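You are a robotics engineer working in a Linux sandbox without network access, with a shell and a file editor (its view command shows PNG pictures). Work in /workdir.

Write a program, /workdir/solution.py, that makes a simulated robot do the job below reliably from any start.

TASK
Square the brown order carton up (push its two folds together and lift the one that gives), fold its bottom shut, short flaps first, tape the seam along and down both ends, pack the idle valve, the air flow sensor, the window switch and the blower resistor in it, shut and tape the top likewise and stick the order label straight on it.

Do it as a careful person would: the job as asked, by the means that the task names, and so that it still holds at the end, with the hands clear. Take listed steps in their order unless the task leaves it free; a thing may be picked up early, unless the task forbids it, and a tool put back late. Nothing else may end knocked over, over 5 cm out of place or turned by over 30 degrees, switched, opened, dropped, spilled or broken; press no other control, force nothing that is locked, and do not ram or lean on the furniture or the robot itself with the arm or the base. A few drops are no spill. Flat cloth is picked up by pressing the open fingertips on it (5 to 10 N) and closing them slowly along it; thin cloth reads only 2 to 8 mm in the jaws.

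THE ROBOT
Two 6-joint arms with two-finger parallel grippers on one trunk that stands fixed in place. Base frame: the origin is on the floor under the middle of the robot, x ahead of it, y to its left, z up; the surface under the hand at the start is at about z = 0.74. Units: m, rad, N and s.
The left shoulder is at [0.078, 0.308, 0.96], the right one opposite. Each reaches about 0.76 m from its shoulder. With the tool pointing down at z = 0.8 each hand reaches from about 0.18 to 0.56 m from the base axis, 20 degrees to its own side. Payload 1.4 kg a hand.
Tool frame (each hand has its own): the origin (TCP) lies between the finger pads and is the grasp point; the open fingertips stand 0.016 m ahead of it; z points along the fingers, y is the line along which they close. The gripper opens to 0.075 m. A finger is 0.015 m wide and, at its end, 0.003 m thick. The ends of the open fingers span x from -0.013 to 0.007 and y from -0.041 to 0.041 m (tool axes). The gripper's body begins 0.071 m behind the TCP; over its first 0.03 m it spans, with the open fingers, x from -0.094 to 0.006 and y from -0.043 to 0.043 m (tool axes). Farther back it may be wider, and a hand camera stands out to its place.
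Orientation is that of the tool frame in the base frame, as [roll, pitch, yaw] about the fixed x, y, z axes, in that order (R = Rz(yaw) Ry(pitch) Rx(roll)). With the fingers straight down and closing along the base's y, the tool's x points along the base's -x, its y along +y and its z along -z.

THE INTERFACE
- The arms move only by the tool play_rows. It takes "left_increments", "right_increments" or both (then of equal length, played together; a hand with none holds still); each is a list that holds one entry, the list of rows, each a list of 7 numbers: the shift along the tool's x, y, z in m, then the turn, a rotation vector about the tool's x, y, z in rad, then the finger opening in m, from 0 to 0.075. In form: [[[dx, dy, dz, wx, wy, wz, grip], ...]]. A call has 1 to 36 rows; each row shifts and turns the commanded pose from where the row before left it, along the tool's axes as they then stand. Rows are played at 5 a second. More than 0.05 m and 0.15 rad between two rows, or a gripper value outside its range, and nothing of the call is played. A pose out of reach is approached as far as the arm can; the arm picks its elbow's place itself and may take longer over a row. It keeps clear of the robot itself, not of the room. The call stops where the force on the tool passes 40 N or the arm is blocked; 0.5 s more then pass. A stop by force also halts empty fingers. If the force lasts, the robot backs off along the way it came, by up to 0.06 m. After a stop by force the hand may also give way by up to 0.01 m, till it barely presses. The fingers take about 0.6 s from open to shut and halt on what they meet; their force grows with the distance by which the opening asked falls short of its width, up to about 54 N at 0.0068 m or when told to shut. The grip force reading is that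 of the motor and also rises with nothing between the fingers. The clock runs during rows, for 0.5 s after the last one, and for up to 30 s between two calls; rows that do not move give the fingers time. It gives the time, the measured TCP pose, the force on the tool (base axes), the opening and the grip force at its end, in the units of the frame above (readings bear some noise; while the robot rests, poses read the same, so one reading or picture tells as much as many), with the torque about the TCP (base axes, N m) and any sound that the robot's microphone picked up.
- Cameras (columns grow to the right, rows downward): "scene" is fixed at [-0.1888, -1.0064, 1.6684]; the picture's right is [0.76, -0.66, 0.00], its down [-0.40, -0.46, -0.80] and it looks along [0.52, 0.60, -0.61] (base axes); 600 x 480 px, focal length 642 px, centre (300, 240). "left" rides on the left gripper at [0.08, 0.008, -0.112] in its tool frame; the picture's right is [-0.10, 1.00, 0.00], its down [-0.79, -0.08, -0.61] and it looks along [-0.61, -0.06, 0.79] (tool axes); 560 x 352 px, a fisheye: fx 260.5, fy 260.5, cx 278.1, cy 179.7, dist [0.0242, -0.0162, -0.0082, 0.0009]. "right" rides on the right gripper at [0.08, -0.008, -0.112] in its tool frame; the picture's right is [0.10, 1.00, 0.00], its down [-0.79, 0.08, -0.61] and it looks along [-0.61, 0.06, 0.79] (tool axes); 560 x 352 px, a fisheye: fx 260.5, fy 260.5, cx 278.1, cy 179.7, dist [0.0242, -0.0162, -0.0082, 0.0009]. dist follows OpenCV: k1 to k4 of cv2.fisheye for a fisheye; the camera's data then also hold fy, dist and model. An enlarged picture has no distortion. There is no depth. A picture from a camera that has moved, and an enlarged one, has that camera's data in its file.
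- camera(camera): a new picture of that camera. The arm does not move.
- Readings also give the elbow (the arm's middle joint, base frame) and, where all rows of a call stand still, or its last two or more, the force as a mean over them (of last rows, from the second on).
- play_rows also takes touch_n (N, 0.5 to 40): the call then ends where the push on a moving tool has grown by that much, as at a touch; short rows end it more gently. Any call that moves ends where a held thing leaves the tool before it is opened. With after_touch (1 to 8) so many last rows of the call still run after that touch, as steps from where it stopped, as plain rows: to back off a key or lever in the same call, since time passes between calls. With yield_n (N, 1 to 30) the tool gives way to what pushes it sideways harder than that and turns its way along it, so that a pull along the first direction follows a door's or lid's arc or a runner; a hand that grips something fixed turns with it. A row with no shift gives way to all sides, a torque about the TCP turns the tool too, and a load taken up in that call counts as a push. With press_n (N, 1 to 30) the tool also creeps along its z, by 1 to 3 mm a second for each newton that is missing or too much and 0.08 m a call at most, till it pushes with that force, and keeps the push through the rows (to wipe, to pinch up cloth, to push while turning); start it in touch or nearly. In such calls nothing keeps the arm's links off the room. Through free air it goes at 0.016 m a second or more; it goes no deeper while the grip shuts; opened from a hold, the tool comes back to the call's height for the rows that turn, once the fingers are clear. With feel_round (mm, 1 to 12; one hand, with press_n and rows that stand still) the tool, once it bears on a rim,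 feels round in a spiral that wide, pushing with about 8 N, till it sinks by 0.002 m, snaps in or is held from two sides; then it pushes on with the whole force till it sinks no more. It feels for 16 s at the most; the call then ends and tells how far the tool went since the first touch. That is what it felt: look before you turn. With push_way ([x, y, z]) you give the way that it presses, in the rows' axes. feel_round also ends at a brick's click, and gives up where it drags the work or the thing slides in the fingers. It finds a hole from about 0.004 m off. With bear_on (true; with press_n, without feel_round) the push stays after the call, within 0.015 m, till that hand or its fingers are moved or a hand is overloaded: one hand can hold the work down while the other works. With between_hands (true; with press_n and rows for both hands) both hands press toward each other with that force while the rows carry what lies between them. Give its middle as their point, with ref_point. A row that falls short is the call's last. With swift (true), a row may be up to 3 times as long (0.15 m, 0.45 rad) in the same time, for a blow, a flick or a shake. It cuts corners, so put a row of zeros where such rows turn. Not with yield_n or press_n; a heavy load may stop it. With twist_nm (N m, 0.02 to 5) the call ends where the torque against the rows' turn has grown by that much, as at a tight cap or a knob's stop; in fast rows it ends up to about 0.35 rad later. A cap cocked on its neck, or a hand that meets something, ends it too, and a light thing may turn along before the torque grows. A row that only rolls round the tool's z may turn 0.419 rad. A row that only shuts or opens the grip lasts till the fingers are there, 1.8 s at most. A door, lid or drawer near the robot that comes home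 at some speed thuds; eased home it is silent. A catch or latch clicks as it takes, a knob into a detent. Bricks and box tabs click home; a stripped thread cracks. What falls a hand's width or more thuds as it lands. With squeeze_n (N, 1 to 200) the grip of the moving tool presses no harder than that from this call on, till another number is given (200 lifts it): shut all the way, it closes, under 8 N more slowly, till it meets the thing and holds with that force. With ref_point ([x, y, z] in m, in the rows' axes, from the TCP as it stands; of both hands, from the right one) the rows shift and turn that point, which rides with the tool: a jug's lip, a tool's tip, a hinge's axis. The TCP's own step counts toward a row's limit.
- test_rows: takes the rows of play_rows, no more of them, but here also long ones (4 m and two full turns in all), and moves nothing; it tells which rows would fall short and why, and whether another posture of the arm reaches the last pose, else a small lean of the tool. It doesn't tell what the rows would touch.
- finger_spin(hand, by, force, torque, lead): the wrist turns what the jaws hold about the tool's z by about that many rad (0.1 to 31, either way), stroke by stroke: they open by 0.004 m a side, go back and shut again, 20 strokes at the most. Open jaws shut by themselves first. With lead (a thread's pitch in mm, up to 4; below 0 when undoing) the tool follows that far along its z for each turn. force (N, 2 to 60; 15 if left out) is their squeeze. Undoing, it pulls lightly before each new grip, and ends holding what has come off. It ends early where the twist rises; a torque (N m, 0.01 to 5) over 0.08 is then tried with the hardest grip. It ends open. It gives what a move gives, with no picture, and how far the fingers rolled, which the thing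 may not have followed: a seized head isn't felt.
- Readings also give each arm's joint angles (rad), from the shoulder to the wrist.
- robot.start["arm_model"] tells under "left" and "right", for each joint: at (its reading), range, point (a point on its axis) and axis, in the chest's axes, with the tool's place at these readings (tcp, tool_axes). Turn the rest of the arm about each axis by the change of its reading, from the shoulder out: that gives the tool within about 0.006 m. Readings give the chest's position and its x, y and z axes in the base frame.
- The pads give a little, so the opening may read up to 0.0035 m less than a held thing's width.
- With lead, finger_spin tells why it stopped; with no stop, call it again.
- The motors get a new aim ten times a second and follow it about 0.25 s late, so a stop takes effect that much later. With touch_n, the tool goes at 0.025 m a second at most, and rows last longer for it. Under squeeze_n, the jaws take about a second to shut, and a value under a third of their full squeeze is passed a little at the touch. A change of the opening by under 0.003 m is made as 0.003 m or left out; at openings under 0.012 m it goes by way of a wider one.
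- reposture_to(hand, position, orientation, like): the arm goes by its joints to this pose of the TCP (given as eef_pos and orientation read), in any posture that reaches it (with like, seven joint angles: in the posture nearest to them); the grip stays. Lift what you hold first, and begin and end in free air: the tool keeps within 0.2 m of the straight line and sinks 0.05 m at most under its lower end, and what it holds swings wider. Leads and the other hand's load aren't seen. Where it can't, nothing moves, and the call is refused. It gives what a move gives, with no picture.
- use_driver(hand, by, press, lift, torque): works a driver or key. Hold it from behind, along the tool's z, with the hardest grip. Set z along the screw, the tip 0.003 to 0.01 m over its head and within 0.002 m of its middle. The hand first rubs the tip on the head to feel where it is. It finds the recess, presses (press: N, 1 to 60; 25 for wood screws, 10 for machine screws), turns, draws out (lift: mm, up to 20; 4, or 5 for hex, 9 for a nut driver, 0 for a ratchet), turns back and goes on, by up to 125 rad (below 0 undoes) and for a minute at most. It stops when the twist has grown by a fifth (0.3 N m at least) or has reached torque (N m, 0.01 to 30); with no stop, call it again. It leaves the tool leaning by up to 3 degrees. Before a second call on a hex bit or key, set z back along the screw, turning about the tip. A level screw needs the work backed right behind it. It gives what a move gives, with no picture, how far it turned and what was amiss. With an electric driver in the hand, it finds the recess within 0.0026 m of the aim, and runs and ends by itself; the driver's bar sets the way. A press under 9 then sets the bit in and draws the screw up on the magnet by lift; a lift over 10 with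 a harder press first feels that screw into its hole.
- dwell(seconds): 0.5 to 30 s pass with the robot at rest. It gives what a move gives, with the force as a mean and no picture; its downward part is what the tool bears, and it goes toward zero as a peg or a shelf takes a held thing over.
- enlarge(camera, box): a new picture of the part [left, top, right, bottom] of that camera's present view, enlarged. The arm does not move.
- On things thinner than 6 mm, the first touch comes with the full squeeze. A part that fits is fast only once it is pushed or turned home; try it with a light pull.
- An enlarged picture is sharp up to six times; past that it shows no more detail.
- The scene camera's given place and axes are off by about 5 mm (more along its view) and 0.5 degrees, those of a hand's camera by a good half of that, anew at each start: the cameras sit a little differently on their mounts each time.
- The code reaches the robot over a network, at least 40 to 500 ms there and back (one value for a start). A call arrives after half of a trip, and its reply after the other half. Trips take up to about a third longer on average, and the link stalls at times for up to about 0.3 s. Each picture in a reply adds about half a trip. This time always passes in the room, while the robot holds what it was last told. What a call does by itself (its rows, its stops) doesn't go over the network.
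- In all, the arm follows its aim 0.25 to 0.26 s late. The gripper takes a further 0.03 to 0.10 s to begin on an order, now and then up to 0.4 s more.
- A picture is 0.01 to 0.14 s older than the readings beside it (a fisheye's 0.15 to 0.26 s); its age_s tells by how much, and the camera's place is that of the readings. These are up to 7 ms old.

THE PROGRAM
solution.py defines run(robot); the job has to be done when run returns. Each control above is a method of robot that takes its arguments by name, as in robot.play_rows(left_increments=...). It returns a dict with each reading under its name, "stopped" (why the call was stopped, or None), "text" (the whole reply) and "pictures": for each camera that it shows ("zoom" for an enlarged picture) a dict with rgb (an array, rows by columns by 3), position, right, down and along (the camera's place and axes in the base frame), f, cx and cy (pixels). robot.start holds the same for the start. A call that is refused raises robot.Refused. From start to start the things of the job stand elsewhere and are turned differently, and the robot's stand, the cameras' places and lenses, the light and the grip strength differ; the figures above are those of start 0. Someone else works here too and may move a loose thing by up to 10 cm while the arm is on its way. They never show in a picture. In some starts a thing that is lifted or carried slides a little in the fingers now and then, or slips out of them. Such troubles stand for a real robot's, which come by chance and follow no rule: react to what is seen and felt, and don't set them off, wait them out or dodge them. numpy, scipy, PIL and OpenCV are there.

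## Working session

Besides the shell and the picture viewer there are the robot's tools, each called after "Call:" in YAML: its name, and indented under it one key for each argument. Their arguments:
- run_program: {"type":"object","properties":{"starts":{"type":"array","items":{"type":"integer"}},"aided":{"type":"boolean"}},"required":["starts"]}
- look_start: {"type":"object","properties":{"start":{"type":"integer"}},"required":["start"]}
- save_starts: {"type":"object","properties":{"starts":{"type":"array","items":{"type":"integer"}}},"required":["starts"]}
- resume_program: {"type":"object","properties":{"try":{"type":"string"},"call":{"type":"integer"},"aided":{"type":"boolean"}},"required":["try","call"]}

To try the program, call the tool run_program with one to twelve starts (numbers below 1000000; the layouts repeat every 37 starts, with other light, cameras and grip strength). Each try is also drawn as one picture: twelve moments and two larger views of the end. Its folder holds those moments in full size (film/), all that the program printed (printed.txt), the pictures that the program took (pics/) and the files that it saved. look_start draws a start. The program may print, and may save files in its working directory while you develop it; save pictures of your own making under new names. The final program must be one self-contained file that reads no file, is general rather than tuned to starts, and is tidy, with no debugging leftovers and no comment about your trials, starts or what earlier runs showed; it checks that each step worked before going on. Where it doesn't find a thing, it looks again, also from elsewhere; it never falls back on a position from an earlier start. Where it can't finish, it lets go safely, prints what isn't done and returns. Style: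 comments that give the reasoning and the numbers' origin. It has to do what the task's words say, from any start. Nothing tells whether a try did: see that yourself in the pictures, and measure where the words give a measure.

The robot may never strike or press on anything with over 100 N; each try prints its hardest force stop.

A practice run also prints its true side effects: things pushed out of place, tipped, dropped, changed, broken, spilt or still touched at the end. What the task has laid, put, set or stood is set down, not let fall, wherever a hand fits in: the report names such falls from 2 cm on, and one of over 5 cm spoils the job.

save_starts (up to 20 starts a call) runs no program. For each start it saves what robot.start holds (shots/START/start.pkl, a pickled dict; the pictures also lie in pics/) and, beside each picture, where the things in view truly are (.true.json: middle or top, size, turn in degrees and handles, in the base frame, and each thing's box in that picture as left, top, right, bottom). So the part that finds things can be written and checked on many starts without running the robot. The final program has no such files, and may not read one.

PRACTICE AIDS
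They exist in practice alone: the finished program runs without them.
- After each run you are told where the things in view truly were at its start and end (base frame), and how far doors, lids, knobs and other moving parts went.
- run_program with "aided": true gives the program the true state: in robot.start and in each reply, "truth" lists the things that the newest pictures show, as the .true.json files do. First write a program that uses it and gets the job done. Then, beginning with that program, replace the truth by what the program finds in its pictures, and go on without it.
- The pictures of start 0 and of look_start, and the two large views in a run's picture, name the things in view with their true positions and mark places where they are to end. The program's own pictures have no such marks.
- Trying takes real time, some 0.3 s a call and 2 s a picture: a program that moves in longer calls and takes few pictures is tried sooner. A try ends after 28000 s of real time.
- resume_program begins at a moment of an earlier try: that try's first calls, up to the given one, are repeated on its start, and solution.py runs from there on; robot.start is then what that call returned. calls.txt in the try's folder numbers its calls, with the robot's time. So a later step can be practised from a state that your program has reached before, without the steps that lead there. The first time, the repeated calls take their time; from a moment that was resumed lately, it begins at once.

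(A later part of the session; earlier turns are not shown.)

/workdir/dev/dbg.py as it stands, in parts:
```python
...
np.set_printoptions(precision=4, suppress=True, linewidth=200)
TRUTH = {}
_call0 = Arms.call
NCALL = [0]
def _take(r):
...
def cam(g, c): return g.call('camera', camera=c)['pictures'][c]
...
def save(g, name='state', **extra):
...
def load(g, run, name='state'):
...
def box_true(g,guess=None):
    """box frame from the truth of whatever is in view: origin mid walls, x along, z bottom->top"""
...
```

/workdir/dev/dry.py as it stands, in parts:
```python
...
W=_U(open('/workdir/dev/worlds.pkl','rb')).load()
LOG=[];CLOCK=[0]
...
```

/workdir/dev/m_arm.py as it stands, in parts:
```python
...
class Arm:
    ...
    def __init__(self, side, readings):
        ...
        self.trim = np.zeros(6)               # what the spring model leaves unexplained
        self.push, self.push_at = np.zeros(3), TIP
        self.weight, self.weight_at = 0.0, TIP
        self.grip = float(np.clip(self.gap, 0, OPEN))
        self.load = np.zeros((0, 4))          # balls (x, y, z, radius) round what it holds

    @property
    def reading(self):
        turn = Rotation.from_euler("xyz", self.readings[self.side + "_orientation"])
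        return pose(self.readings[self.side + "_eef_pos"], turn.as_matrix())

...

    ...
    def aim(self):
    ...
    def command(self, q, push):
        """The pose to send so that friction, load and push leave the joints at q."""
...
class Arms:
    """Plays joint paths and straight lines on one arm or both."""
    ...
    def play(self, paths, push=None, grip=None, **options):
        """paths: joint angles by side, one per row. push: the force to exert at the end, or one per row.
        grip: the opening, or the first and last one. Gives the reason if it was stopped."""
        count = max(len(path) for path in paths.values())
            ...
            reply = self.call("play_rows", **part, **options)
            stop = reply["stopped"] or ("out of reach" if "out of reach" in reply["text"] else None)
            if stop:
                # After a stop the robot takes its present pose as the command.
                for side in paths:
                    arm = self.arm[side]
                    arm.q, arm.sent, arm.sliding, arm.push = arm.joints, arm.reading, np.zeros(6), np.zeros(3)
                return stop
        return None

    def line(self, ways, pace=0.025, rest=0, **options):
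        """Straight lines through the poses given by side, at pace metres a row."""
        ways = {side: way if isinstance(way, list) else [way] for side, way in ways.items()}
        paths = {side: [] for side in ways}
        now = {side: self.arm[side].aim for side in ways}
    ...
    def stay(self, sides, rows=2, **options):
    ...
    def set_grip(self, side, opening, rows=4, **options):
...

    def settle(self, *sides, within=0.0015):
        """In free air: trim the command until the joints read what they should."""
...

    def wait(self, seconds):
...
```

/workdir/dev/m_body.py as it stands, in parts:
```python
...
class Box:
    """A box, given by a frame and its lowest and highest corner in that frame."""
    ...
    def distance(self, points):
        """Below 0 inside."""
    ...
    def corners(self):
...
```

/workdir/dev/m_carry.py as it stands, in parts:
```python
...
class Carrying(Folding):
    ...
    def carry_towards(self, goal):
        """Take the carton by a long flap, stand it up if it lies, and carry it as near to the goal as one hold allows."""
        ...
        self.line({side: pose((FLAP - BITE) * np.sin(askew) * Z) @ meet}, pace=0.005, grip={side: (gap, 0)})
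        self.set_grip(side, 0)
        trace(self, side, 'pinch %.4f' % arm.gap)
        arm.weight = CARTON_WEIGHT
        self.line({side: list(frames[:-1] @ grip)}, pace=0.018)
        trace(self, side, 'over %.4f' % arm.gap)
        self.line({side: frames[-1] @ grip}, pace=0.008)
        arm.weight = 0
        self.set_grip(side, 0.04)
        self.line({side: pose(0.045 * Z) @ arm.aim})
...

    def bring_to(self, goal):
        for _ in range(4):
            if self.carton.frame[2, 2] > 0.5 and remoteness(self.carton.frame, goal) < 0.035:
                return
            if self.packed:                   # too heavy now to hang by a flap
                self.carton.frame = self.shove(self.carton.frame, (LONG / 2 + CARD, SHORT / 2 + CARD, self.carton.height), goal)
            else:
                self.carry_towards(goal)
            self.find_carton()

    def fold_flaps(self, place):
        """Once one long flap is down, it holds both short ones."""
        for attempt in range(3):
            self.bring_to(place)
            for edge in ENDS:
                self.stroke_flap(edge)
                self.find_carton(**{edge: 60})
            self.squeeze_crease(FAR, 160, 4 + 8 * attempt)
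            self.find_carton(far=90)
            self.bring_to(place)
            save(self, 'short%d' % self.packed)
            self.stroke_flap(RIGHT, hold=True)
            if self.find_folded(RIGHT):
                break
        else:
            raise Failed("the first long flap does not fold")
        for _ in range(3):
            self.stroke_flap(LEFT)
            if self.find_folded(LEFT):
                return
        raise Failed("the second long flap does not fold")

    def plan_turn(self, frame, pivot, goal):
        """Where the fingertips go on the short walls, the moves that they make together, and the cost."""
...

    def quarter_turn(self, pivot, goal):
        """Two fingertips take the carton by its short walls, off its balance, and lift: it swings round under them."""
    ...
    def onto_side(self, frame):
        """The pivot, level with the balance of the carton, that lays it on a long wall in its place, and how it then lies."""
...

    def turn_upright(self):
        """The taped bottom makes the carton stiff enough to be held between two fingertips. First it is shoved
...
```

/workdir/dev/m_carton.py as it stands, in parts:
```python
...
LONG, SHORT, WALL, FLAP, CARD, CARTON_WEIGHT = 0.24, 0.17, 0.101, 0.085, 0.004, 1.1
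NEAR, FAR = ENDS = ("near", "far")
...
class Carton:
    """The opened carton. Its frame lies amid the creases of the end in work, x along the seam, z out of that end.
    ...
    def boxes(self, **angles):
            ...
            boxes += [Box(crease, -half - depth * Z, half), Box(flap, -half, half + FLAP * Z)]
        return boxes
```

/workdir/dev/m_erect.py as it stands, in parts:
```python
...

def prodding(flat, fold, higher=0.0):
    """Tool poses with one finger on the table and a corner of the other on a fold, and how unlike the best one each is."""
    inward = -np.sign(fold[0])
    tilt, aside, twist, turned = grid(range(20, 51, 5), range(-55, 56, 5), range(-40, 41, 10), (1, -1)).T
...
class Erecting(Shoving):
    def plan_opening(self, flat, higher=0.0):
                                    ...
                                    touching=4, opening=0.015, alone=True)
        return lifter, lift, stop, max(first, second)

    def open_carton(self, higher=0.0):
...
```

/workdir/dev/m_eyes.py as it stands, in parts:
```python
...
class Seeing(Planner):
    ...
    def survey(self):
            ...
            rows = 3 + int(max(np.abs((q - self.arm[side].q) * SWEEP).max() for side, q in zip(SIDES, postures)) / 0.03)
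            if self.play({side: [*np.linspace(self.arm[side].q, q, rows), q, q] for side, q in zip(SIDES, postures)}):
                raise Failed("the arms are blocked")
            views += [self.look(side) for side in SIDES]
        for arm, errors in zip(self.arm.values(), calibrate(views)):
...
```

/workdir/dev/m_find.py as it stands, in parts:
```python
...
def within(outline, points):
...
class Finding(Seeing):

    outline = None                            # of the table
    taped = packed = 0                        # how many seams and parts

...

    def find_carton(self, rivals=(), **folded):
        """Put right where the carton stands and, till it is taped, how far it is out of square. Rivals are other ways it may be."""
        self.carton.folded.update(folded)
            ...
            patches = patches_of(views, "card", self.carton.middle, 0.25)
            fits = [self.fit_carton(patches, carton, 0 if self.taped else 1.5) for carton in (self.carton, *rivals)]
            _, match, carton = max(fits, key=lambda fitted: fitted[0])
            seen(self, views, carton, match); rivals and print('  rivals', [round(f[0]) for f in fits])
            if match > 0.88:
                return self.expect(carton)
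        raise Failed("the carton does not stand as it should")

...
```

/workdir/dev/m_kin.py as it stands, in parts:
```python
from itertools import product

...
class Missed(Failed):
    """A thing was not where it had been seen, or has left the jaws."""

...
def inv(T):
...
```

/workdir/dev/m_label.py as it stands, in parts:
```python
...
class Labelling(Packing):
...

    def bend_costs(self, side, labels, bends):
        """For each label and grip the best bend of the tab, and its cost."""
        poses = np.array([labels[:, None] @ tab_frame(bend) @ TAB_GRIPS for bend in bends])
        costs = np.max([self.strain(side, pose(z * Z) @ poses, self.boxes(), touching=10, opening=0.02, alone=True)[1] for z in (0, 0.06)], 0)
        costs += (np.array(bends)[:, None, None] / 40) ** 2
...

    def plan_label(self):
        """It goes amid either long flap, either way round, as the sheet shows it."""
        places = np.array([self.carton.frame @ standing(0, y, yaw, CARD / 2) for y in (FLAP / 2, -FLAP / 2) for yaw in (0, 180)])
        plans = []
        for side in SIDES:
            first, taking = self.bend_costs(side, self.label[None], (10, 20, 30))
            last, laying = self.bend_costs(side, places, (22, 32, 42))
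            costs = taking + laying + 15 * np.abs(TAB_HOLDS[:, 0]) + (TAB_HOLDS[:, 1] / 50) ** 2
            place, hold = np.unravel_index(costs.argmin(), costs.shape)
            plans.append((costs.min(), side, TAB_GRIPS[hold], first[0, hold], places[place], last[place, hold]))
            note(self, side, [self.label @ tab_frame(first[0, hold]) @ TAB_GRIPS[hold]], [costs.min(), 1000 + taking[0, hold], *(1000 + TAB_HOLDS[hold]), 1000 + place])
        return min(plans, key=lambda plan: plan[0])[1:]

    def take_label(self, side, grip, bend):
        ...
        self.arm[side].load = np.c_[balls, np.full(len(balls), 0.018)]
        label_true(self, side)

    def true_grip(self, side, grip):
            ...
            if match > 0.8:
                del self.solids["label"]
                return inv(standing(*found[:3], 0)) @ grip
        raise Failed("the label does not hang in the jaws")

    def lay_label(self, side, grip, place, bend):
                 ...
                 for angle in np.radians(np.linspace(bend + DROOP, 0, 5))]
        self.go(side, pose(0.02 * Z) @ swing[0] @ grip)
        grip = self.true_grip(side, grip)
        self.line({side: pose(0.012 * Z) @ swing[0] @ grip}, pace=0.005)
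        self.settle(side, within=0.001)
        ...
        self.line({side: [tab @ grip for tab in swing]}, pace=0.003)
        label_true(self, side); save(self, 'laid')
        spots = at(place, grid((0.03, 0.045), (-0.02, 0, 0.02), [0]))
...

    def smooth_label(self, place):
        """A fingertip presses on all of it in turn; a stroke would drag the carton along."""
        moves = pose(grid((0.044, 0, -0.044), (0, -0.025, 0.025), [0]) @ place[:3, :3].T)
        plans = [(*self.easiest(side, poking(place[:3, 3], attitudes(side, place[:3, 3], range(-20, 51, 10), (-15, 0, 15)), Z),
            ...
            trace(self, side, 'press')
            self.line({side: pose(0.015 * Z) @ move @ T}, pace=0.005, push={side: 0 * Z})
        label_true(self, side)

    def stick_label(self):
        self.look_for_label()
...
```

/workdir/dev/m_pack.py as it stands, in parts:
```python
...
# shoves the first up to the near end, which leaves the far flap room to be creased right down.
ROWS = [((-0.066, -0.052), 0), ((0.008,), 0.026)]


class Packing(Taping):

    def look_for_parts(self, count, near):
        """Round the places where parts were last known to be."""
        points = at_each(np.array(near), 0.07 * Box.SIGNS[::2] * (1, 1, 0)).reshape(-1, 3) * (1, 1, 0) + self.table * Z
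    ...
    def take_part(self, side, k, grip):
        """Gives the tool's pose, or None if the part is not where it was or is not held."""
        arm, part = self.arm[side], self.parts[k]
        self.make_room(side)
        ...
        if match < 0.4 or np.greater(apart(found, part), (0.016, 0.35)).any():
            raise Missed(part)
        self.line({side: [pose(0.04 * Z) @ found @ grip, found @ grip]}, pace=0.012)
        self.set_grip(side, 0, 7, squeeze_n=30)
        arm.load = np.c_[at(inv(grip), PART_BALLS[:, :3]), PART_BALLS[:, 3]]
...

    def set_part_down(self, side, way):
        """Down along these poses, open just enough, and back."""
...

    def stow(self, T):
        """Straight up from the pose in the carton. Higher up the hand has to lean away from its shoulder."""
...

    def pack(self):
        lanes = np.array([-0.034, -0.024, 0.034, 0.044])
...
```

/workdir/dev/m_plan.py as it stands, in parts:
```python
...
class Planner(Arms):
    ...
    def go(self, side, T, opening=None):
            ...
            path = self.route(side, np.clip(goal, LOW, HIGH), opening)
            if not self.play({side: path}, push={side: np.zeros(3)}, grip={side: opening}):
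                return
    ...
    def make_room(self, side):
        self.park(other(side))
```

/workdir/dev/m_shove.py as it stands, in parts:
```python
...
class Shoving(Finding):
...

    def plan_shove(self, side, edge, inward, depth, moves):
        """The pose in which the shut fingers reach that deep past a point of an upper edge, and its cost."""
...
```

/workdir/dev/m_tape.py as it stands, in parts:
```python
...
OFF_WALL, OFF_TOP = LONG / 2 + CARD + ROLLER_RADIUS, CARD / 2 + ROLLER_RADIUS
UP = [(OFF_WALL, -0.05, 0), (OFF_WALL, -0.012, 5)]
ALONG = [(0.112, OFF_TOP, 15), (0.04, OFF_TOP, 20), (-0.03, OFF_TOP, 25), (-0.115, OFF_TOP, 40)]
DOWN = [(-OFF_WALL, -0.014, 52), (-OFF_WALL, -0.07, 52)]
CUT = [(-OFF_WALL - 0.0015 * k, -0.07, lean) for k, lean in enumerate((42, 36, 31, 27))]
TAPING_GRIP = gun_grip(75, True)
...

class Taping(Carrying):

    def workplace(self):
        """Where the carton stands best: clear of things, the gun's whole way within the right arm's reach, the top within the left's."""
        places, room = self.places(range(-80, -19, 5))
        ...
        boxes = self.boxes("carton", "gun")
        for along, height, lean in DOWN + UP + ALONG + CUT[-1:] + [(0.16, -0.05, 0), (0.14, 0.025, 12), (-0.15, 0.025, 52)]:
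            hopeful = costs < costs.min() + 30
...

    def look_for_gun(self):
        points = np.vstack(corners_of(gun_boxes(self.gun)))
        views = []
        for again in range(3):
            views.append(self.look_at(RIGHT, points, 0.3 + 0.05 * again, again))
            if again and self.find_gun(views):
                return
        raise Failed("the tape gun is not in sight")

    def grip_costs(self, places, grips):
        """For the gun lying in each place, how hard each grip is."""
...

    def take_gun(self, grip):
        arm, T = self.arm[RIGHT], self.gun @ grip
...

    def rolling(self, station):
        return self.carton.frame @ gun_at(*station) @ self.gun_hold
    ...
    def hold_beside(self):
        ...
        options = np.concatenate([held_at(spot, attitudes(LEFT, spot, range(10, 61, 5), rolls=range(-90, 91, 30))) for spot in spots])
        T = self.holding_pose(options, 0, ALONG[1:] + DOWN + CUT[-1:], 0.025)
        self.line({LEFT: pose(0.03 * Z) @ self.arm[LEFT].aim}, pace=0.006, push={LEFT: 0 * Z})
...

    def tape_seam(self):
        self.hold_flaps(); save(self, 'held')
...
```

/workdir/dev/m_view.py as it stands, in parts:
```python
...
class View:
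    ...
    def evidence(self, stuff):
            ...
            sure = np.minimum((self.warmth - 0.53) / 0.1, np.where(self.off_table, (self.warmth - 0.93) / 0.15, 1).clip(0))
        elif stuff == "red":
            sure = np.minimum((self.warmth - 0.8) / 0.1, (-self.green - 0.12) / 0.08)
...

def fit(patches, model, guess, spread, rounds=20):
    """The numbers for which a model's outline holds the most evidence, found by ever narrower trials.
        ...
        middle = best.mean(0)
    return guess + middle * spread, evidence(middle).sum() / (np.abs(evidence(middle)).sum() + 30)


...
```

```bash
cd /workdir && cp -r dev tmp/dev_ctx9 && cat > tmp/ed.py <<'E'
exec(open('/workdir/dev/sub.py').read())
sub('m_kin.py','from itertools import product','from contextlib import suppress\nfrom itertools import product')
sub('m_kin.py','"""A thing was not where it had been seen, or has left the jaws."""','"""A thing was not where it had been seen, has left the jaws or is in the way. Worth another try."""')
# arms
sub('m_arm.py','''        self.push, self.push_at = np.zeros(3), TIP
        self.weight, self.weight_at = 0.0, TIP
        self.grip = float(np.clip(self.gap, 0, OPEN))
        self.load = np.zeros((0, 4))          # balls (x, y, z, radius) round what it holds
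''','''        self.push, self.grip = np.zeros(3), float(np.clip(self.gap, 0, OPEN))
        self.empty()

    def empty(self):
        self.held, self.taken_at = 0.0, None  # the width of what it holds, and the pose in which it took that
        self.load = np.zeros((0, 4))          # balls (x, y, z, radius) round it
        self.weight, self.weight_at, self.push_at = 0.0, TIP, TIP
''')
sub('m_arm.py','grip: the opening, or the first and last one. Gives the reason if it was stopped."""','grip: the opening, or the first and last one. Tells whether all of it was within reach."""')
sub('m_arm.py','''            stop = reply["stopped"] or ("out of reach" if "out of reach" in reply["text"] else None)
            if stop:
''','''            trouble = reply["stopped"]
            if any(arm.held and arm.gap < arm.held / 3 for arm in self.arm.values()):
                trouble = "a thing has slipped out of the jaws"
            if trouble or "out of reach" in reply["text"]:
''')
sub('m_arm.py','''                return stop
        return None
''','''                if trouble:
                    raise Missed(trouble)
                return False
        return True
''')
sub('m_arm.py','''                # After a stop the robot takes its present pose as the command.
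                for side in paths:
                    arm = self.arm[side]
                    arm.q, arm.sent, arm.sliding, arm.push = arm.joints, arm.reading, np.zeros(6), np.zeros(3)
                if trouble:
                    raise Missed(trouble)
                return False
        return True
''','''                # After a stop the robot takes its present pose as the command.
                for side in paths:
                    arm = self.arm[side]
                    arm.q, arm.sent, arm.sliding, arm.push = arm.joints, arm.reading, np.zeros(6), np.zeros(3)
                if reply["stopped"]:
                    raise Missed(reply["stopped"])
                return False
        if any(self.arm[side].held and not self.arm[side].holding for side in paths):
            raise Missed("a thing has slipped out of the jaws")
        return True
''')
sub('m_arm.py','''            trouble = reply["stopped"]
            if any(arm.held and arm.gap < arm.held / 3 for arm in self.arm.values()):
                trouble = "a thing has slipped out of the jaws"
            if trouble or "out of reach" in reply["text"]:
''','''            if reply["stopped"] or "out of reach" in reply["text"]:
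''')
sub('m_arm.py','''    @property
    def force(self):
        return np.array(self.readings[self.side + "_ft_force"])
''','''    @property
    def holding(self):
        return 0 < self.held < 3 * self.gap
''')
sub('dbg.py','TRUTH = {}\n','TRUTH = {}\nArm.force=property(lambda self:np.array(self.readings[self.side + "_ft_force"]))\n')
sub('m_arm.py','''    def settle(self''','''    def grasp(self, side, widths, squeeze):
        """Shut the jaws on a thing whose width lies between these two."""
        arm = self.arm[side]
        self.set_grip(side, 0, 7, squeeze_n=squeeze)
        if not widths[0] < arm.gap < widths[1]:
            self.set_grip(side, OPEN)
            raise Missed("the jaws have not got the thing")
        arm.held, arm.taken_at = arm.gap, arm.aim

    def settle(self''')
sub('m_plan.py','if not self.play({side: path}','if self.play({side: path}')
sub('m_plan.py','''        self.park(other(side))
''','''        self.park(other(side))

    def set_down(self, side, way):
        """Down along these poses, open just enough, and back."""
        arm = self.arm[side]
        self.go(side, way[0])
        self.settle(side, within=0.003)
        self.line({side: way[1:]}, pace=0.008)
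        trace(self, side, 'down %.4f' % arm.gap)
        arm.empty()
        self.stay([side])
        self.set_grip(side, min(max(arm.gap, 0.04) + 0.016, OPEN))
        self.line({side: way[-2::-1]}, pace=0.014)

    def let_go(self):
        """After a mishap: stop pushing, draw the hands up, put back what they still hold, and park them."""
        for side, arm in self.arm.items():
            if not (arm.holding and len(arm.load)):
                arm.empty()
                self.set_grip(side, min(arm.gap + 0.02, OPEN), push={side: 0 * Z})
            with suppress(Failed):
                self.line({side: pose(0.04 * Z - 0.02 * arm.aim[:3, 2]) @ arm.aim}, pace=0.008, push={side: 0 * Z})
        for side in SIDES + SIDES:            # the first may have to wait for the second
            with suppress(Failed):
                if self.arm[side].holding:
                    self.set_down(side, [pose(z * Z) @ self.arm[side].taken_at for z in (0.05, 0)])
                self.arm[side].empty()
                self.park(side)
''')
sub('m_eyes.py','''            if self.play({side: [*np.linspace(self.arm[side].q, q, rows), q, q] for side, q in zip(SIDES, postures)}):
                raise Failed("the arms are blocked")
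''','''            self.play({side: [*np.linspace(self.arm[side].q, q, rows), q, q] for side, q in zip(SIDES, postures)})
''')
# tape evidence
sub('m_view.py','''        elif stuff == "red":''','''        elif stuff == "tape":
            sure = (self.warmth - 0.88) / 0.1
        elif stuff == "red":''')
sub('m_carton.py','''        return boxes
''','''        return boxes

    def tape(self, eye):
        """The corners of those stretches of the tape on the end in work that face that point. It is 0.048 wide and runs 0.05 down."""
        top, end = CARD / 2, LONG / 2 + CARD / 2
        stretches = [(Z, (-end, -0.02, top), (end, 0.02, top))] + [(x * X, (x, -0.02, -0.045), (x, 0.02, top)) for x in (-end, end)]
        way = at(inv(self.frame), eye)
        return [Box(self.frame, low, high).corners() for normal, low, high in stretches if normal @ (way - low) > 0]

    def resting(self, table):
        """The four ways in which it may come to rest round its long axis, the nearest first."""
        points, axis = at(inv(self.frame), np.vstack(corners_of(self.boxes()))), self.frame[:3, 0] * (1, 1, 0)
        middle = (points.min(0) + points.max(0)) / 2
        frames = [held_at(at(self.frame, middle), frame_zx(rot(axis, turn) @ Z, axis), middle) for turn in (0, 90, 180, 270)]
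        return [Carton(pose((table - at(frame, points)[:, 2].min()) * Z) @ frame, self.height, self.shear, self.folded)
                for frame in sorted(frames, key=lambda frame: apart(frame, self.frame)[1])]
''')
sub('m_find.py','''    def find_carton(self, rivals=(), **folded):
        """Put right where the carton stands and, till it is taped, how far it is out of square. Rivals are other ways it may be."""''',
'''    def find_carton(self, rivals=(), shear=2.5, **folded):
        """Put right where the carton stands and, till it is taped, how far it is out of square. Rivals are other ways it may be.
        Gives how well its tape is seen, from -1 to 1."""''')
sub('m_find.py','''            fits = [self.fit_carton(patches, carton, 0 if self.taped else 1.5) for carton in (self.carton, *rivals)]
            _, match, carton = max(fits, key=lambda fitted: fitted[0])
            seen(self, views, carton, match); rivals and print('  rivals', [round(f[0]) for f in fits])
            if match > 0.88:
                return self.expect(carton)
''','''            fits = [self.fit_carton(patches, carton, 0 if self.taped else shear) for carton in (self.carton, *rivals)]
            # Its outline is much the same whichever side it lies on, but the tape tells.
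            strips = [Patch(view, "tape", self.carton.middle, 0.25) for view in views if min(self.carton.folded.values()) == 90]
            tapes = [np.concatenate([[0], *(strip.under(carton.tape(strip.frame[:3, 3])) for strip in strips)]) for _, _, carton in fits]
            best = np.argmax([fitted[0] + 3 * tape.sum() for fitted, tape in zip(fits, tapes)])
            _, match, carton = fits[best]
            seen(self, views, carton, match); (rivals or strips) and print('  rivals', [(round(f[0]), round(t.sum()), round(agreement(t), 2)) for f, t in zip(fits, tapes)])
            if match > 0.88 - 0.04 * again:
                self.expect(carton)
                return agreement(tapes[best])
''')
sub('m_view.py','''    return guess + middle * spread, evidence(middle).sum() / (np.abs(evidence(middle)).sum() + 30)
''','''    return guess + middle * spread, agreement(evidence(middle))
''')
sub('m_view.py','''def fit(patches''','''def agreement(evidence):
    return evidence.sum() / (np.abs(evidence).sum() + 30)


def fit(patches''')
# shoving
sub('m_shove.py','''    def plan_shove(''','''    def better_place(self, frame, places, cost_at, gain):
        """The nearby place that makes the next step easiest, if it gains that much over the present one."""
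        now = cost_at(frame)
        costs = [cost_at(place) + 3 * remoteness(place, frame) for place in places if now > gain]
        print('  cost here %.1f best %.1f' % (now, min(costs, default=now)))
        return places[np.argmin(costs)] if min(costs, default=now) < now - gain else None

    def shove_carton(self, goal):
        self.carton.frame = self.shove(self.carton.frame, (LONG / 2 + CARD, SHORT / 2 + CARD, self.carton.height), goal)
        self.find_carton()

    def plan_shove(''')
# erecting
sub('m_erect.py','''        return lifter, lift, stop, max(first, second)
''','''        # Leaning over, its wall hangs 44 degrees above the table beyond the lower fold.
        wall = at(flat @ pose(FOLDS[0], rot(Y, -136)), grid(np.linspace(0.04, SHORT, 6), np.linspace(-1, 1, 7) * FLAT[1], [0]))
        return lifter, lift, stop, max(first, second) + over(0.015 - min(box.distance(wall).min() for box in boxes), 0.01)

    def look_for_flat(self):
        points, views = at(self.flat @ FLAT_TOP, Box.SIGNS * FLAT * 1.2), []
        for side in SIDES:
            self.park(side)
        for again in range(3):
            views += [self.look_at(side, points, 0.42, again) for side in SIDES]
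            with suppress(Failed):
                return self.find_flat(views)
        raise Failed("the flat carton is not in sight")

    def clear_flat(self):
        """Shove the flat carton to where both hands get at its folds."""
        for _ in range(14):
            top = self.flat @ FLAT_TOP
            yaw = heading(top[:3, 0])
            places = all_standing(np.arange(0.34, 0.55, 0.025), np.arange(-0.45, 0, 0.025), np.clip(yaw, (-100, -115), (-80, -70)), top[2, 3])
            hands = self.room_round(places, grid((-FLAT[0] - 0.04, FLAT[0] + 0.04), (-0.03, 0.02), [0]), 1)
            costs = over(0.015 - self.room_round(places, hull(FLAT[2], 0, FLAT)), 0.01) + over(0.05 - hands, 0.04) + 10 * remoteness(places, top)
            goal = self.better_place(top, places[np.argsort(costs)[:50:2]], lambda place: self.plan_opening(place @ inv(FLAT_TOP))[3], 1.3)
            if goal is None:
                return
            self.flat = self.shove(top, FLAT, goal) @ inv(FLAT_TOP)
            self.solids["carton"] = flat_boxes(self.flat)
            self.look_for_flat()

    def square_up(self):
        """The hands' height is known to a millimetre or two, so a fold that does not give is tried higher and lower."""
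        for higher in (0, 0.0015, -0.0015, 0.003, 0.0007, -0.0007, 0.002, -0.003):
            self.clear_flat()
            try:
                if self.open_carton(higher):
                    return self.find_carton(shear=6)
            except Missed:
                self.let_go()
            self.look_for_flat()
        raise Failed("the carton does not open")
''')
sub('m_erect.py','''

def prodding(''','''FLAT = np.array([(LONG + SHORT) / 2, WALL / 2 + FLAP, 0.012])      # half its length, half its width, and its height
FLAT_TOP = pose((SHORT / 2, 0, FLAT[2]))


def prodding(''')
# carrying
sub('m_carry.py','''        self.set_grip(side, 0)
        trace(self, side, 'pinch %.4f' % arm.gap)
        arm.weight = CARTON_WEIGHT
        self.line({side: list(frames[:-1] @ grip)}, pace=0.018)
        trace(self, side, 'over %.4f' % arm.gap)
        self.line({side: frames[-1] @ grip}, pace=0.008)
        arm.weight = 0
''','''        self.grasp(side, (CARD / 4, 3 * CARD), 30)
        trace(self, side, 'pinch %.4f' % arm.gap)
        arm.weight = CARTON_WEIGHT
        try:
            self.line({side: list(frames[:-1] @ grip)}, pace=0.018)
            trace(self, side, 'over %.4f' % arm.gap)
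            self.line({side: frames[-1] @ grip}, pace=0.008)
        finally:
            carton.frame = arm.tool @ inv(grip)
        arm.empty()
''')
sub('m_carry.py','''        for _ in range(4):
            if self.carton.frame[2, 2] > 0.5 and remoteness(self.carton.frame, goal) < 0.035:
                return
            if self.packed:                   # too heavy now to hang by a flap
                self.carton.frame = self.shove(self.carton.frame, (LONG / 2 + CARD, SHORT / 2 + CARD, self.carton.height), goal)
            else:
                self.carry_towards(goal)
            self.find_carton()
''','''        for attempt in range(7):
            if self.carton.frame[2, 2] > 0.5 and remoteness(self.carton.frame, goal) < 0.035 + 0.003 * attempt:
                return
            if self.packed or self.carton.folded[RIGHT]:          # too heavy to hang by a flap, or without a standing one
                self.shove_carton(goal)
                continue
            try:
                self.carry_towards(goal)
                self.find_carton(shear=5)
            except Missed:
                self.find_fallen(2)
        if self.carton.frame[2, 2] < 0.5:
            raise Failed("the carton cannot be stood up")

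    def find_fallen(self, count):
        """It lies on one of that many sides."""
        self.carton, *rivals = self.carton.resting(self.table)[:count]
        self.expect(self.carton)
        self.let_go()
        self.find_carton(rivals, shear=5)
''')
s=open('/workdir/dev/m_carry.py').read()
a=s.index('    def fold_flaps'); b=s.index('    def plan_turn')
s=s[:a]+'''    def fold_flaps(self, place):
        """Once one long flap is down, it holds both short ones."""
        for attempt in range(5):
            if self.carton.folded[RIGHT]:
                self.stroke_flap(LEFT)
                if self.find_folded(LEFT):
                    return
                continue
            self.bring_to(place)
            for edge in ENDS:
                self.stroke_flap(edge)
                self.find_carton(**{edge: 60})
            self.squeeze_crease(FAR, 160, 4 + 5 * attempt)
            self.find_carton(far=90)
            self.bring_to(place)
            save(self, 'short%d' % self.packed)
            self.stroke_flap(RIGHT, hold=True)
            if self.find_folded(RIGHT):
                self.carton.folded[NEAR] = 85
        raise Failed("the long flaps do not fold")

'''+s[b:]
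a=s.index('    def turn_upright')
s=s[:a]+'''    def turning_cost(self, frame):
        return self.plan_turn(frame, *self.onto_side(frame))[2] + over(0.06 - self.room_round(frame[None], hull(self.carton.height))[0], 0.04)

    def turn_upright(self):
        """The taped bottom makes the carton stiff enough to be held between two fingertips. First it is shoved
        round until its ends face the two hands."""
        for attempt in range(12):
            frame, height = self.carton.frame, self.carton.height
            if frame[2, 2] < -0.5:
                return self.expect(Carton(frame @ pose(-WALL * Z, rot(X, 180)), WALL + CARD / 2))
            if frame[2, 2] > 0.5:
                places, room = self.places(range(-95, -69, 5))
                places = places[np.argsort(over(0.08 - room, 0.04) + 8 * remoteness(places, frame))[:60:5]]
                goal = self.better_place(frame, places, self.turning_cost, 0.2 * 1.5 ** attempt)
                if goal is not None:
                    self.shove_carton(goal)
                    continue
                save(self, 'shoved')
                self.quarter_turn(*self.onto_side(frame))
            else:
                way = np.sign(frame[2, 1])
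                self.quarter_turn((0, 0, 0.012 - WALL), frame @ pose((0, -way * (SHORT + CARD) / 2, -height / 2), rot(X, 90 * way)))
            self.find_carton(self.carton.resting(self.table)[1:])
        raise Failed("the carton cannot be turned over")
'''
open('/workdir/dev/m_carry.py','w').write(s)
# gun
s=open('/workdir/dev/m_tape.py').read()
a=s.index('    def take_gun'); b=s.index('    def rolling')
s=s[:a]+'''    def return_gun(self):
        for _ in range(3):
            self.look_for_gun()
            if np.less(apart(self.gun, self.gun_home), (0.02, 0.2)).all():
                return
            self.shift_gun(self.gun_home)
        raise Failed("the tape gun is not back in its place")

    def take_gun(self, grip):
        arm, T = self.arm[RIGHT], self.gun @ grip
        self.go(RIGHT, pose(0.05 * Z) @ T, 0.06)
        handle = Patch(self.look(RIGHT), "red", T[:3, 3], 0.15).under([at(self.gun, GUN_SHAPE[1])])
        print('  handle %.2f' % agreement(handle), np.abs(handle).sum())
        if agreement(handle) < -0.1:
            raise Missed("the tape gun has been moved")
        self.line({RIGHT: T}, pace=0.012)
        self.settle(RIGHT)
        self.grasp(RIGHT, (0.018, 0.026), 200)
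        if self.gun_home is None:
            self.gun_home = self.gun
        self.gun_hold, into_tool = grip, inv(grip)
        arm.weight, arm.weight_at, arm.push_at = GUN_WEIGHT, at(into_tool, GUN_BALANCE), at(into_tool, ROLLER)
        arm.load = gun_load(grip)
        del self.solids["gun"]
        self.line({RIGHT: pose(0.03 * Z) @ T}, pace=0.012)
        gun_error(self)

    def lay_gun(self, place):
        self.make_room(RIGHT)
        self.set_down(RIGHT, [pose(z * Z) @ place @ self.gun_hold for z in (0.045, 0)])
        self.gun, self.solids["gun"] = place, gun_boxes(place)

'''+s[b:]
a=s.index('    def tape_seam')
s=s[:a]+'''    def lay_strip(self):
        """The tape rips off its roll once for each 0.025 that takes, and snaps when it is cut. Tells whether one whole strip was heard."""
        self.hold_flaps(); save(self, 'held%d' % self.taped)
        self.go(RIGHT, self.rolling((0.165, *UP[0][1:])))
        self.settle(RIGHT)
        self.heard = ""
        self.roll(UP, -6 * X)
        self.swing((0.14, 0, 8), (0.138, 0.025, 12), (0.112, 0.028, 15))
        self.roll(ALONG[:2], -ROLLING * Z)
        self.hold_beside()
        self.roll(ALONG[1:], -ROLLING * Z)
        self.swing((-0.12, 0.025, 42), (-0.145, 0.022, 52), (-0.15, -0.014, 52))
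        before = self.heard.count("rip")
        self.roll(DOWN, 6 * X)
        depth = DOWN[-1][1]
        for _ in range(7):
            if self.heard.count("rip") < before + 2:
                depth -= 0.006
                self.line({RIGHT: self.rolling((-OFF_WALL, depth, 52))}, rest=1)
        gun_error(self)
        for k, lean in enumerate(CUT):
            self.line({RIGHT: self.rolling((-OFF_WALL - 0.0015 * k, depth - 0.003 * (k + 1), lean))}, pace=0.006, rest=1)
            gun_error(self)
            if self.heard.endswith("snap"):
                break
        self.swing((-0.155, depth - 0.01, 32), (-0.17, -0.04, 32))
        self.line({LEFT: pose(0.04 * Z) @ self.arm[LEFT].aim}, pace=0.006, push={LEFT: 0 * Z})
        return max(strip.count("rip") for strip in self.heard.split("snap")) >= 14

    def tape_seam(self, place):
        for _ in range(3):
            self.bring_to(place)
            self.fetch_gun(); save(self, 'gun%d' % self.taped)
            sprung = self.carton.moved()
            whole = self.lay_strip()
            self.lay_gun(self.gun)
            self.taped, self.carton.shear = True, 0
            if self.find_carton([sprung]) > 0.3 and self.carton.folded[LEFT] == 90 and whole:
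                return
        raise Failed("the tape does not take")
'''
s=s.replace('''UP = [(OFF_WALL, -0.05, 0), (OFF_WALL, -0.012, 5)]''','''UP = [(OFF_WALL, -0.037, 0), (OFF_WALL, -0.01, 5)]''')
s=s.replace('''(-OFF_WALL, -0.07, 52)]
CUT = [(-OFF_WALL - 0.0015 * k, -0.07, lean) for k, lean in enumerate((42, 36, 31, 27))]''','''(-OFF_WALL, -0.034, 52)]
CUT = (42, 36, 31, 27, 23)                    # as the handle is raised, the blade meets the tape at about 36 degrees''')
s=s.replace('DOWN + UP + ALONG + CUT[-1:] + [','DOWN + UP + ALONG + [(-0.14, -0.06, 27), (-0.14, -0.06, 52), ').replace('ALONG[1:] + DOWN + CUT[-1:]','ALONG[1:] + DOWN + [(-0.14, -0.06, 27)]')
s=s.replace('''class Taping(Carrying):
''','''class Taping(Carrying):

    gun_home = None
''').replace('''        views = []
        for again in range(3):
            views.append(self.look_at(RIGHT, points, 0.3 + 0.05 * again, again))
            if again and self.find_gun(views):
                return
''','''        views = []
        self.make_room(RIGHT)
        for again in range(5):
            views.append(self.look_at(RIGHT, points, 0.3 + 0.05 * again, again))
            with suppress(Failed):
                if again and self.find_gun(views[-2:]):
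                    return
''')
open('/workdir/dev/m_tape.py','w').write(s)
# packing
s=open('/workdir/dev/m_pack.py').read()
a=s.index('    def set_part_down'); b=s.index('    def stow')
s=(s[:a]+s[b:]).replace('set_part_down','set_down')
s=s.replace('''        """Gives the tool's pose, or None if the part is not where it was or is not held."""
''','''        """It is looked at once more from just above."""
''').replace('raise Missed(part)','raise Missed("a part has been moved")').replace('self.set_grip(side, 0, 7, squeeze_n=30)','self.grasp(side, (0.008, 0.066), 30)')
a=s.index('    def pack(self)')
s=s[:a]+'''    def pack_next(self):
        """Stow a part, or lay one ready."""
        poses, wanted = self.plan_stowing(LANES[(LANES * self.last_lane < 0) | (self.packed % 2 == 0)])
        picks = {side: np.vstack([self.part_costs(side, part[None], PART_GRIPS, k) for k, part in enumerate(self.parts)]) for side in SIDES}
        costs = picks[RIGHT] + wanted
        k, grip = np.unravel_index(costs.argmin(), costs.shape)
        if costs.min() > wanted.min() + 2.5 + 2 * self.laid_ready:
            self.laid_ready += 1
            return self.lay_ready(picks, wanted)
        note(self, RIGHT, [poses[grip]], [costs.min() - wanted.min()])
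        self.take_part(RIGHT, k, PART_GRIPS[grip])
        self.stow(poses[grip])
        self.packed, self.laid_ready, self.last_lane = self.packed + 1, 0, at(inv(self.carton.frame) @ poses[grip], TIP)[1]
        self.find_carton(); TRACE and (cam(self, RIGHT), parts_true(self))

    def pack(self, place):
        for _ in range(30):
            if self.packed == 4:
                return
            self.bring_to(place)
            known = list(self.parts)
            try:
                self.pack_next()
            except Missed as trouble:
                print('MISSED', trouble)
                lost = [pose(arm.tip) for arm in self.arm.values() if arm.held and not arm.holding]
                inside = (np.abs(at(inv(self.carton.frame), self.arm[RIGHT].tip)[:2]) < (LONG / 2 + 0.03, SHORT / 2 + 0.03)).all()
                self.let_go()
                self.find_carton()
                if not self.look_for_parts(4 - self.packed, known + lost):
                    if not inside or len(self.parts) < 3 - self.packed:
                        raise Failed("a part is not in sight")
                    self.packed += 1          # it has fallen into the carton
        raise Failed("not all parts can be packed")
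'''
s=s.replace('''ROWS = [((-0.066, -0.052), 0), ((0.008,), 0.026)]
''','''ROWS, LANES = [((-0.066, -0.052), 0), ((0.008,), 0.026)], np.array([-0.034, -0.024, 0.034, 0.044])
''').replace('''class Packing(Taping):
''','''class Packing(Taping):

    last_lane = laid_ready = 0
''')
open('/workdir/dev/m_pack.py','w').write(s)
sub('m_find.py','taped = packed = 0                        # how many seams and parts','taped, packed = False, 0                  # the bottom, and how many parts')
# label
s=open('/workdir/dev/m_label.py').read()
s=s.replace('''    def bend_costs(self, side, labels, bends):''','''    def bend_costs(self, side, labels, bends, boxes):''').replace('pose(z * Z) @ poses, self.boxes(), touching=10','pose(z * Z) @ poses, boxes, touching=10')
s=s.replace('''    def plan_label(self):''','''    def plan_label(self, frame):''').replace('places = np.array([self.carton.frame @ standing(0, y','places = np.array([frame @ standing(0, y')
s=s.replace('''        plans = []
        for side in SIDES:
            first, taking = self.bend_costs(side, self.label[None], (10, 20, 30))
            last, laying = self.bend_costs(side, places, (22, 32, 42))
            costs = taking +''','''        boxes, plans = self.boxes("carton") + [Box(frame, *hull(WALL, CARD / 2)[[0, -1]])], []
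        for side in SIDES:
            first, taking = self.bend_costs(side, self.label @ pose([0 * X, -0.03 * X - 0.015 * Z]), (10, 20, 30), boxes)
            last, laying = self.bend_costs(side, places, (22, 32, 42), boxes)
            costs = taking.max(0) +''').replace('return min(plans, key=lambda plan: plan[0])[1:]','return min(plans, key=lambda plan: plan[0])')
s=s.replace('''            note(self, side, [self.label @ tab_frame(first[0, hold]) @ TAB_GRIPS[hold]], [costs.min(), 1000 + taking[0, hold], *(1000 + TAB_HOLDS[hold]), 1000 + place])
''','')
s=s.replace('pose(0.02 * Z) @ swing[0]','pose(0.035 * Z) @ swing[0]').replace('pose(0.012 * Z) @ swing[0]','pose(0.02 * Z) @ swing[0]').replace('-9 * Z','-8 * Z')
s=s.replace('raise Failed("the label does not hang in the jaws")','del self.solids["label"]\n        raise Missed("the label does not hang in the jaws")')
s=s.replace('''        label_true(self, side)\n''','').replace("label_true(self, side); save","save")
a=s.index('    def stick_label')
s=s[:a]+'''    def check_label(self, place):
        points, views = Box(place, -LABEL / 2, LABEL / 2).corners(), []
        for side in SIDES:
            self.make_room(side)
            views.append(self.look_at(side, points, 0.3))
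            found, match = fit(patches_of(views, "paper", place[:3, 3], 0.1), lambda *move: [Box(place @ standing(*move, 0), -LABEL / 2, LABEL / 2).corners()],
                               np.zeros(3), (0.006, 0.006, 4))
            print('  label', found, match); label_true(self, side)
            if match > 0.8 and abs(found[2]) < 6:
                return
        raise Failed("the label does not sit straight on the carton")

    def stick_label(self):
        for _ in range(4):
            frame = self.carton.frame
            places, room = self.places(heading(frame[:3, 0]) + np.array([-15, 0, 15, 30]))
            goal = self.better_place(frame, places[np.argsort(over(0.1 - room, 0.04) + 6 * remoteness(places, frame))[:150:10]],
                                     lambda place: self.plan_label(place)[0], 1.5)
            if goal is None:
                break
            self.shove_carton(goal)
        self.look_for_label()
        cost, side, grip, first, place, last = self.plan_label(self.carton.frame)
        note(self, side, [self.label @ tab_frame(first) @ grip, place @ tab_frame(last) @ grip], [cost])
        self.take_label(side, grip, first)
        self.lay_label(side, grip, place, last)
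        return place
'''
open('/workdir/dev/m_label.py','w').write(s)
open('/workdir/dev/m_job.py','w').write('''
# ------------------------------------------------------------------ the job

class Job(Labelling):

    def persist(self, step, *arguments):
        """After a mishap: let go, look at the carton, and go on with the step from how things then stand."""
        for _ in range(3):
            try:
                return step(*arguments)
            except Missed as trouble:
                print('MISSED', trouble)
                self.let_go()
                self.find_carton()
        return step(*arguments)

    def work(self):
        """Yields once after each of STEPS."""
        self.find_all()
        yield
        self.square_up()
        place = self.workplace()
        for step in (self.fold_flaps, self.tape_seam):
            yield
            self.persist(step, place)
        yield
''')
E
python3 tmp/ed.py
```

```text
(no output)
```

```bash
cd /workdir && cat > tmp/ed.py <<'E'
exec(open('/workdir/dev/sub.py').read())
import re
def rx(f,a,b):
    s=open('/workdir/dev/'+f).read(); n=re.sub(a,b,s); assert n!=s,(f,a); open('/workdir/dev/'+f,'w').write(n)
rx('m_arm.py',r'Failed\("the %s arm','Missed("the %s arm'); rx('m_plan.py',r'Failed\("the %s arm','Missed("the %s arm')
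rx('m_carry.py',r'def fold_flaps\(self, place\)','def fold_flaps(self)'); rx('m_carry.py',r'bring_to\(place\)','bring_to(self.place)')
rx('m_tape.py',r'def tape_seam\(self, place\)','def tape_seam(self)'); rx('m_tape.py',r'bring_to\(place\)','bring_to(self.place)')
rx('m_pack.py',r'def pack\(self, place\)','def pack(self)'); rx('m_pack.py',r'bring_to\(place\)','bring_to(self.place)')
sub('m_erect.py','            except Missed:\n','            except Failed as trouble:\n                print("MISSED", trouble)\n')
sub('m_tape.py','''    def look_for_gun''','''    def stand_up(self):
        self.place = self.workplace()
        self.bring_to(self.place)

    def look_for_gun''')
sub('m_label.py','''        self.lay_label(side, grip, place, last)
        return place
''','''        self.lay_label(side, grip, place, last)
        self.label_on_carton = inv(self.carton.frame) @ place
''')
sub('m_label.py','''    def smooth_label(self, place):
        """A fingertip presses on all of it in turn; a stroke would drag the carton along."""
''','''    def smooth_label(self):
        """A fingertip presses on all of it in turn; a stroke would drag the carton along."""
        place = self.carton.frame @ self.label_on_carton
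''')
sub('m_label.py','''pace=0.005, push={side: 0 * Z})

''','''pace=0.005, push={side: 0 * Z})
        self.check_label(place)

''')
open('/workdir/dev/m_job.py','w').write('''
# ------------------------------------------------------------------ the job

class Job(Labelling):

    def steps(self):
        return [("finding the things", self.find_all), ("squaring the carton up", self.square_up), ("standing it up", self.stand_up),
                ("folding the bottom", self.fold_flaps), ("taping the bottom", self.tape_seam), ("turning it over", self.turn_upright),
                ("packing the parts", self.pack), ("folding the top", self.fold_flaps), ("taping the top", self.tape_seam),
                ("putting the tape gun back", self.return_gun), ("laying the label on", self.stick_label),
                ("pressing the label down", self.smooth_label)]

    def persist(self, step):
        """After a mishap: let go, look at the carton, and go on with the step from how things then stand."""
        for _ in range(3):
            try:
                return step()
            except Missed as trouble:
                print('MISSED', trouble)
                self.let_go()
                if self.carton:
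                    self.find_carton()
        step()


def run(robot):
    job = Job(robot)
    steps = job.steps()
    try:
        while steps:
            job.persist(steps[0][1])
            del steps[0]
    except (Failed, robot.Refused) as trouble:
        print("Stopped, because %s. Not done: %s." % (trouble, ", ".join(name for name, _ in steps)))
    job.let_go()
''')
sub('m_find.py','    outline = None                            # of the table\n','    outline = carton = None                   # the table\'s outline, and the carton once it is open\n')
E
python3 tmp/ed.py; sed -i 's/m_label /m_label m_job /' dev/mods
cat > dev/x_run.py <<'E'
import builtins,traceback
if not DRY:
    _LOG=open('log.txt','w')
    def print(*a,**k): k.pop('file',0); builtins.print(*a,file=_LOG,flush=True,**k)
def run(robot):
    global TRACE
    TRACE=not DRY
    g=Job(robot); steps=g.steps(); k=FIRST
    if RESUME and not DRY: load(g,*RESUME); FIX(g)
    try:
        for k in range(0 if DRY else FIRST,LAST):
            print('== %d %s [%d] t=%.0f'%(k,steps[k][0],NCALL[0],g.readings['clock']))
            g.persist(steps[k][1]); save(g,'s%d'%(k+1) if k else 'found')
        builtins.print('DONE',LAST)
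    except (Failed,robot.Refused) as e:
        if DRY: raise
        print(traceback.format_exc()); builtins.print('FAILED step',k,e)
    except Exception:
        print(traceback.format_exc()); raise
    g.let_go(); DRY or box_true(g)
RESUME=None; FIRST=0; LAST=12; LIMIT=9000; FIX=lambda g:None
E
cat > dev/go.sh <<'E'
#!/bin/bash
# go.sh 'settings' : build the dev program
cd /workdir; echo "$1" | dev/mk.sh $(cat dev/mods) x_run
E
chmod +x dev/go.sh
cat > dev/stubs.py <<'E'
def _find_all(self):
    self.__dict__.update(self.robot.world); self.eye=W['eye']; self.on_table=within(self.outline,GROUND)>.004
    for h,q in zip(SIDES,TOUR[-1]): self.arm[h].q=q.copy(); self.arm[h].grip=0; self.arm[h].sent=forward(h,q)
    self.wait(.5); self.expect_parts([pose((*b.frame[:2,3],self.table),b.frame[:3,:3]) for b in self.solids['parts']])
Finding.find_all=_find_all
class NoView:
    def hide_boxes(self,*a,**k): pass
class Patch:
    def __init__(self,*a): pass
    def under(self,s): return np.ones(1000)
Finding.look=lambda self,side:NoView()
Finding.fit_part=lambda self,v,guess,t=0:(guess,1)
seen_parts=lambda *a:None
def _find_carton(self,rivals=(),shear=0,**k): self.carton.folded.update(k); self.expect(self.carton); self.view_carton(0); return 1
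Finding.find_carton=_find_carton
Finding.find_gun=lambda self,views:True
Finding.find_flat=Finding.find_label=lambda self,views:None
patches_of=lambda *a,**k:[]
fit=lambda patches,model,guess,*a,**k:(np.asarray(guess,float),1)
def _grasp(self,side,widths,squeeze): self.set_grip(side,np.mean(widths),7); a=self.arm[side]; a.held,a.taken_at=a.gap,a.aim
Arms.grasp=_grasp
_lay=Taping.lay_strip
Taping.lay_strip=lambda self:(_lay(self),True)[1]
_missed=Missed.__init__
def _m(self,*a): LOG.append('MISSED(%s in %s)'%(a[0][4:],'>'.join(f.name for f in traceback.extract_stack()[-6:-1] if f.name not in('persist','run','go','route','line')))); _missed(self,*a)
Missed.__init__=_m
def _lfp(self,count,near): raise Failed('parts')
Packing.look_for_parts=_lfp
E
dev/go.sh ''; time OVER=3 timeout 570 python3 dev/dry.py 0 1 2 3 4 5 6 7 8 9 10 11 2>/dev/null | cut -c1-420
```

```text
0: workplR 3.1, squeezR 4.0, stowR 4.4, lay_reL 3.1, stowR 7.3, lay_reL 7.3, lay_reR 8.4, stowR 4.0, squeezR 3.5 => ok (sim 1276 cpu 45)
1: squeezR 3.5, stowR 3.2, stowR 3.6, stowR 3.7, squeezR 3.5 => ok (sim 1298 cpu 56)
2: squeezR 3.5, stowR 7.9, stowR 7.6, stowR 4.8, stowR 7.8, squeezR 3.5, MISSED(left arm cannot reach in worker>one>let_go) => ok (sim 1232 cpu 54)
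3: workplR 3.1, squeezR 3.5, stowR 5.5, stowR 6.6, stowR 4.7, lay_reR 8.6, stowR 4.1, squeezR 3.5 => ok (sim 1213 cpu 46)
4: workplR 8.8, squeezR 3.7, strokeR 4.2, besideL 6.2, stowR 6.7, stowR 7.6, stowR 5.0, lay_reR 19.9, stowR 6.2, squeezR 3.7, strokeR 4.2, besideL 6.2, besideL 271.8, MISSED(left arm cannot reach in stick_label>lay_label), besideL 271.8, MISSED(left arm cannot reach in stick_label>lay_label), besideL 271.8, MISSED(left arm cannot reach in stick_label>lay_label), besideL 271.8, MISSED(left arm cannot reach in stick_la
5: squeezR 3.4, shift_R 158.0, MISSED(right arm cannot reach in tape_seam>fetch_gun>shift_gun>take_gun), shift_R 158.0, MISSED(right arm cannot reach in tape_seam>fetch_gun>shift_gun>take_gun), shift_R 158.0, MISSED(right arm cannot reach in tape_seam>fetch_gun>shift_gun>take_gun), shift_R 158.0, MISSED(right arm cannot reach in tape_seam>fetch_gun>shift_gun>take_gun) => FAILED the right arm cannot reach in persist>t
6: squeezR 3.4, stowR 3.5, stowR 3.7, stowR 3.6, squeezR 3.4, besideL 16.6, MISSED(left arm finds no clear way in stick_label>lay_label), besideL 16.6, MISSED(left arm finds no clear way in stick_label>lay_label), besideL 16.6, MISSED(left arm finds no clear way in stick_label>lay_label), besideL 16.6, MISSED(left arm finds no clear way in stick_label>lay_label) => FAILED the left arm finds no clear way in persist>st
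7: workplR 7.3, carry_R 3.8, squeezR 4.2, strokeR 5.6, LOW(stroke_flap r -0.00), shift_R 8.6, besideL 14.2, stowR 4.3, stowR 3.5, lay_reL 4.9, squeezR 4.2, strokeR 5.6, LOW(stroke_flap r -0.00), besideL 14.2, shift_R 8.6, besideL 267.7, MISSED(left arm cannot reach in stick_label>lay_label), besideL 267.7, MISSED(left arm cannot reach in stick_label>lay_label), besideL 267.7, MISSED(left arm cannot reach in stick_lab
8: squeezR 3.7, lay_reL 3.1, stowR 3.1, stowR 3.6, squeezR 3.7, MISSED(left arm cannot reach in worker>one>let_go) => ok (sim 1271 cpu 50)
9: squeezR 3.7, stowR 3.7, stowR 3.6, squeezR 3.7, besideL 3.7, MISSED(left arm cannot reach in worker>one>let_go) => ok (sim 1276 cpu 58)
10: squeezR 4.2, shift_R 8.6, stowR 4.3, MISSED(right arm finds no clear way in pack_next>stow>set_down) => FAILED parts in persist>pack>_lfp (sim 633 cpu 39)
11: squeezR 3.8, stowR 5.8, stowR 7.4, stowR 5.0, stowR 6.2, squeezR 3.4, LOW(lay_strip r -0.00), LOW(lay_strip r -0.00), LOW(lay_strip r -0.00), LOW(lay_strip r -0.00), MISSED(left arm cannot reach in worker>one>let_go) => ok (sim 1283 cpu 52)
real	5m17.429s
user	9m33.008s
sys	0m5.277s
```

```bash
cd /workdir && (OVER=3 timeout 2500 python3 dev/dry.py $(seq 12 36) > tmp/dry.txt 2>/dev/null &) ; sleep 3; echo started
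```

```text
started
```

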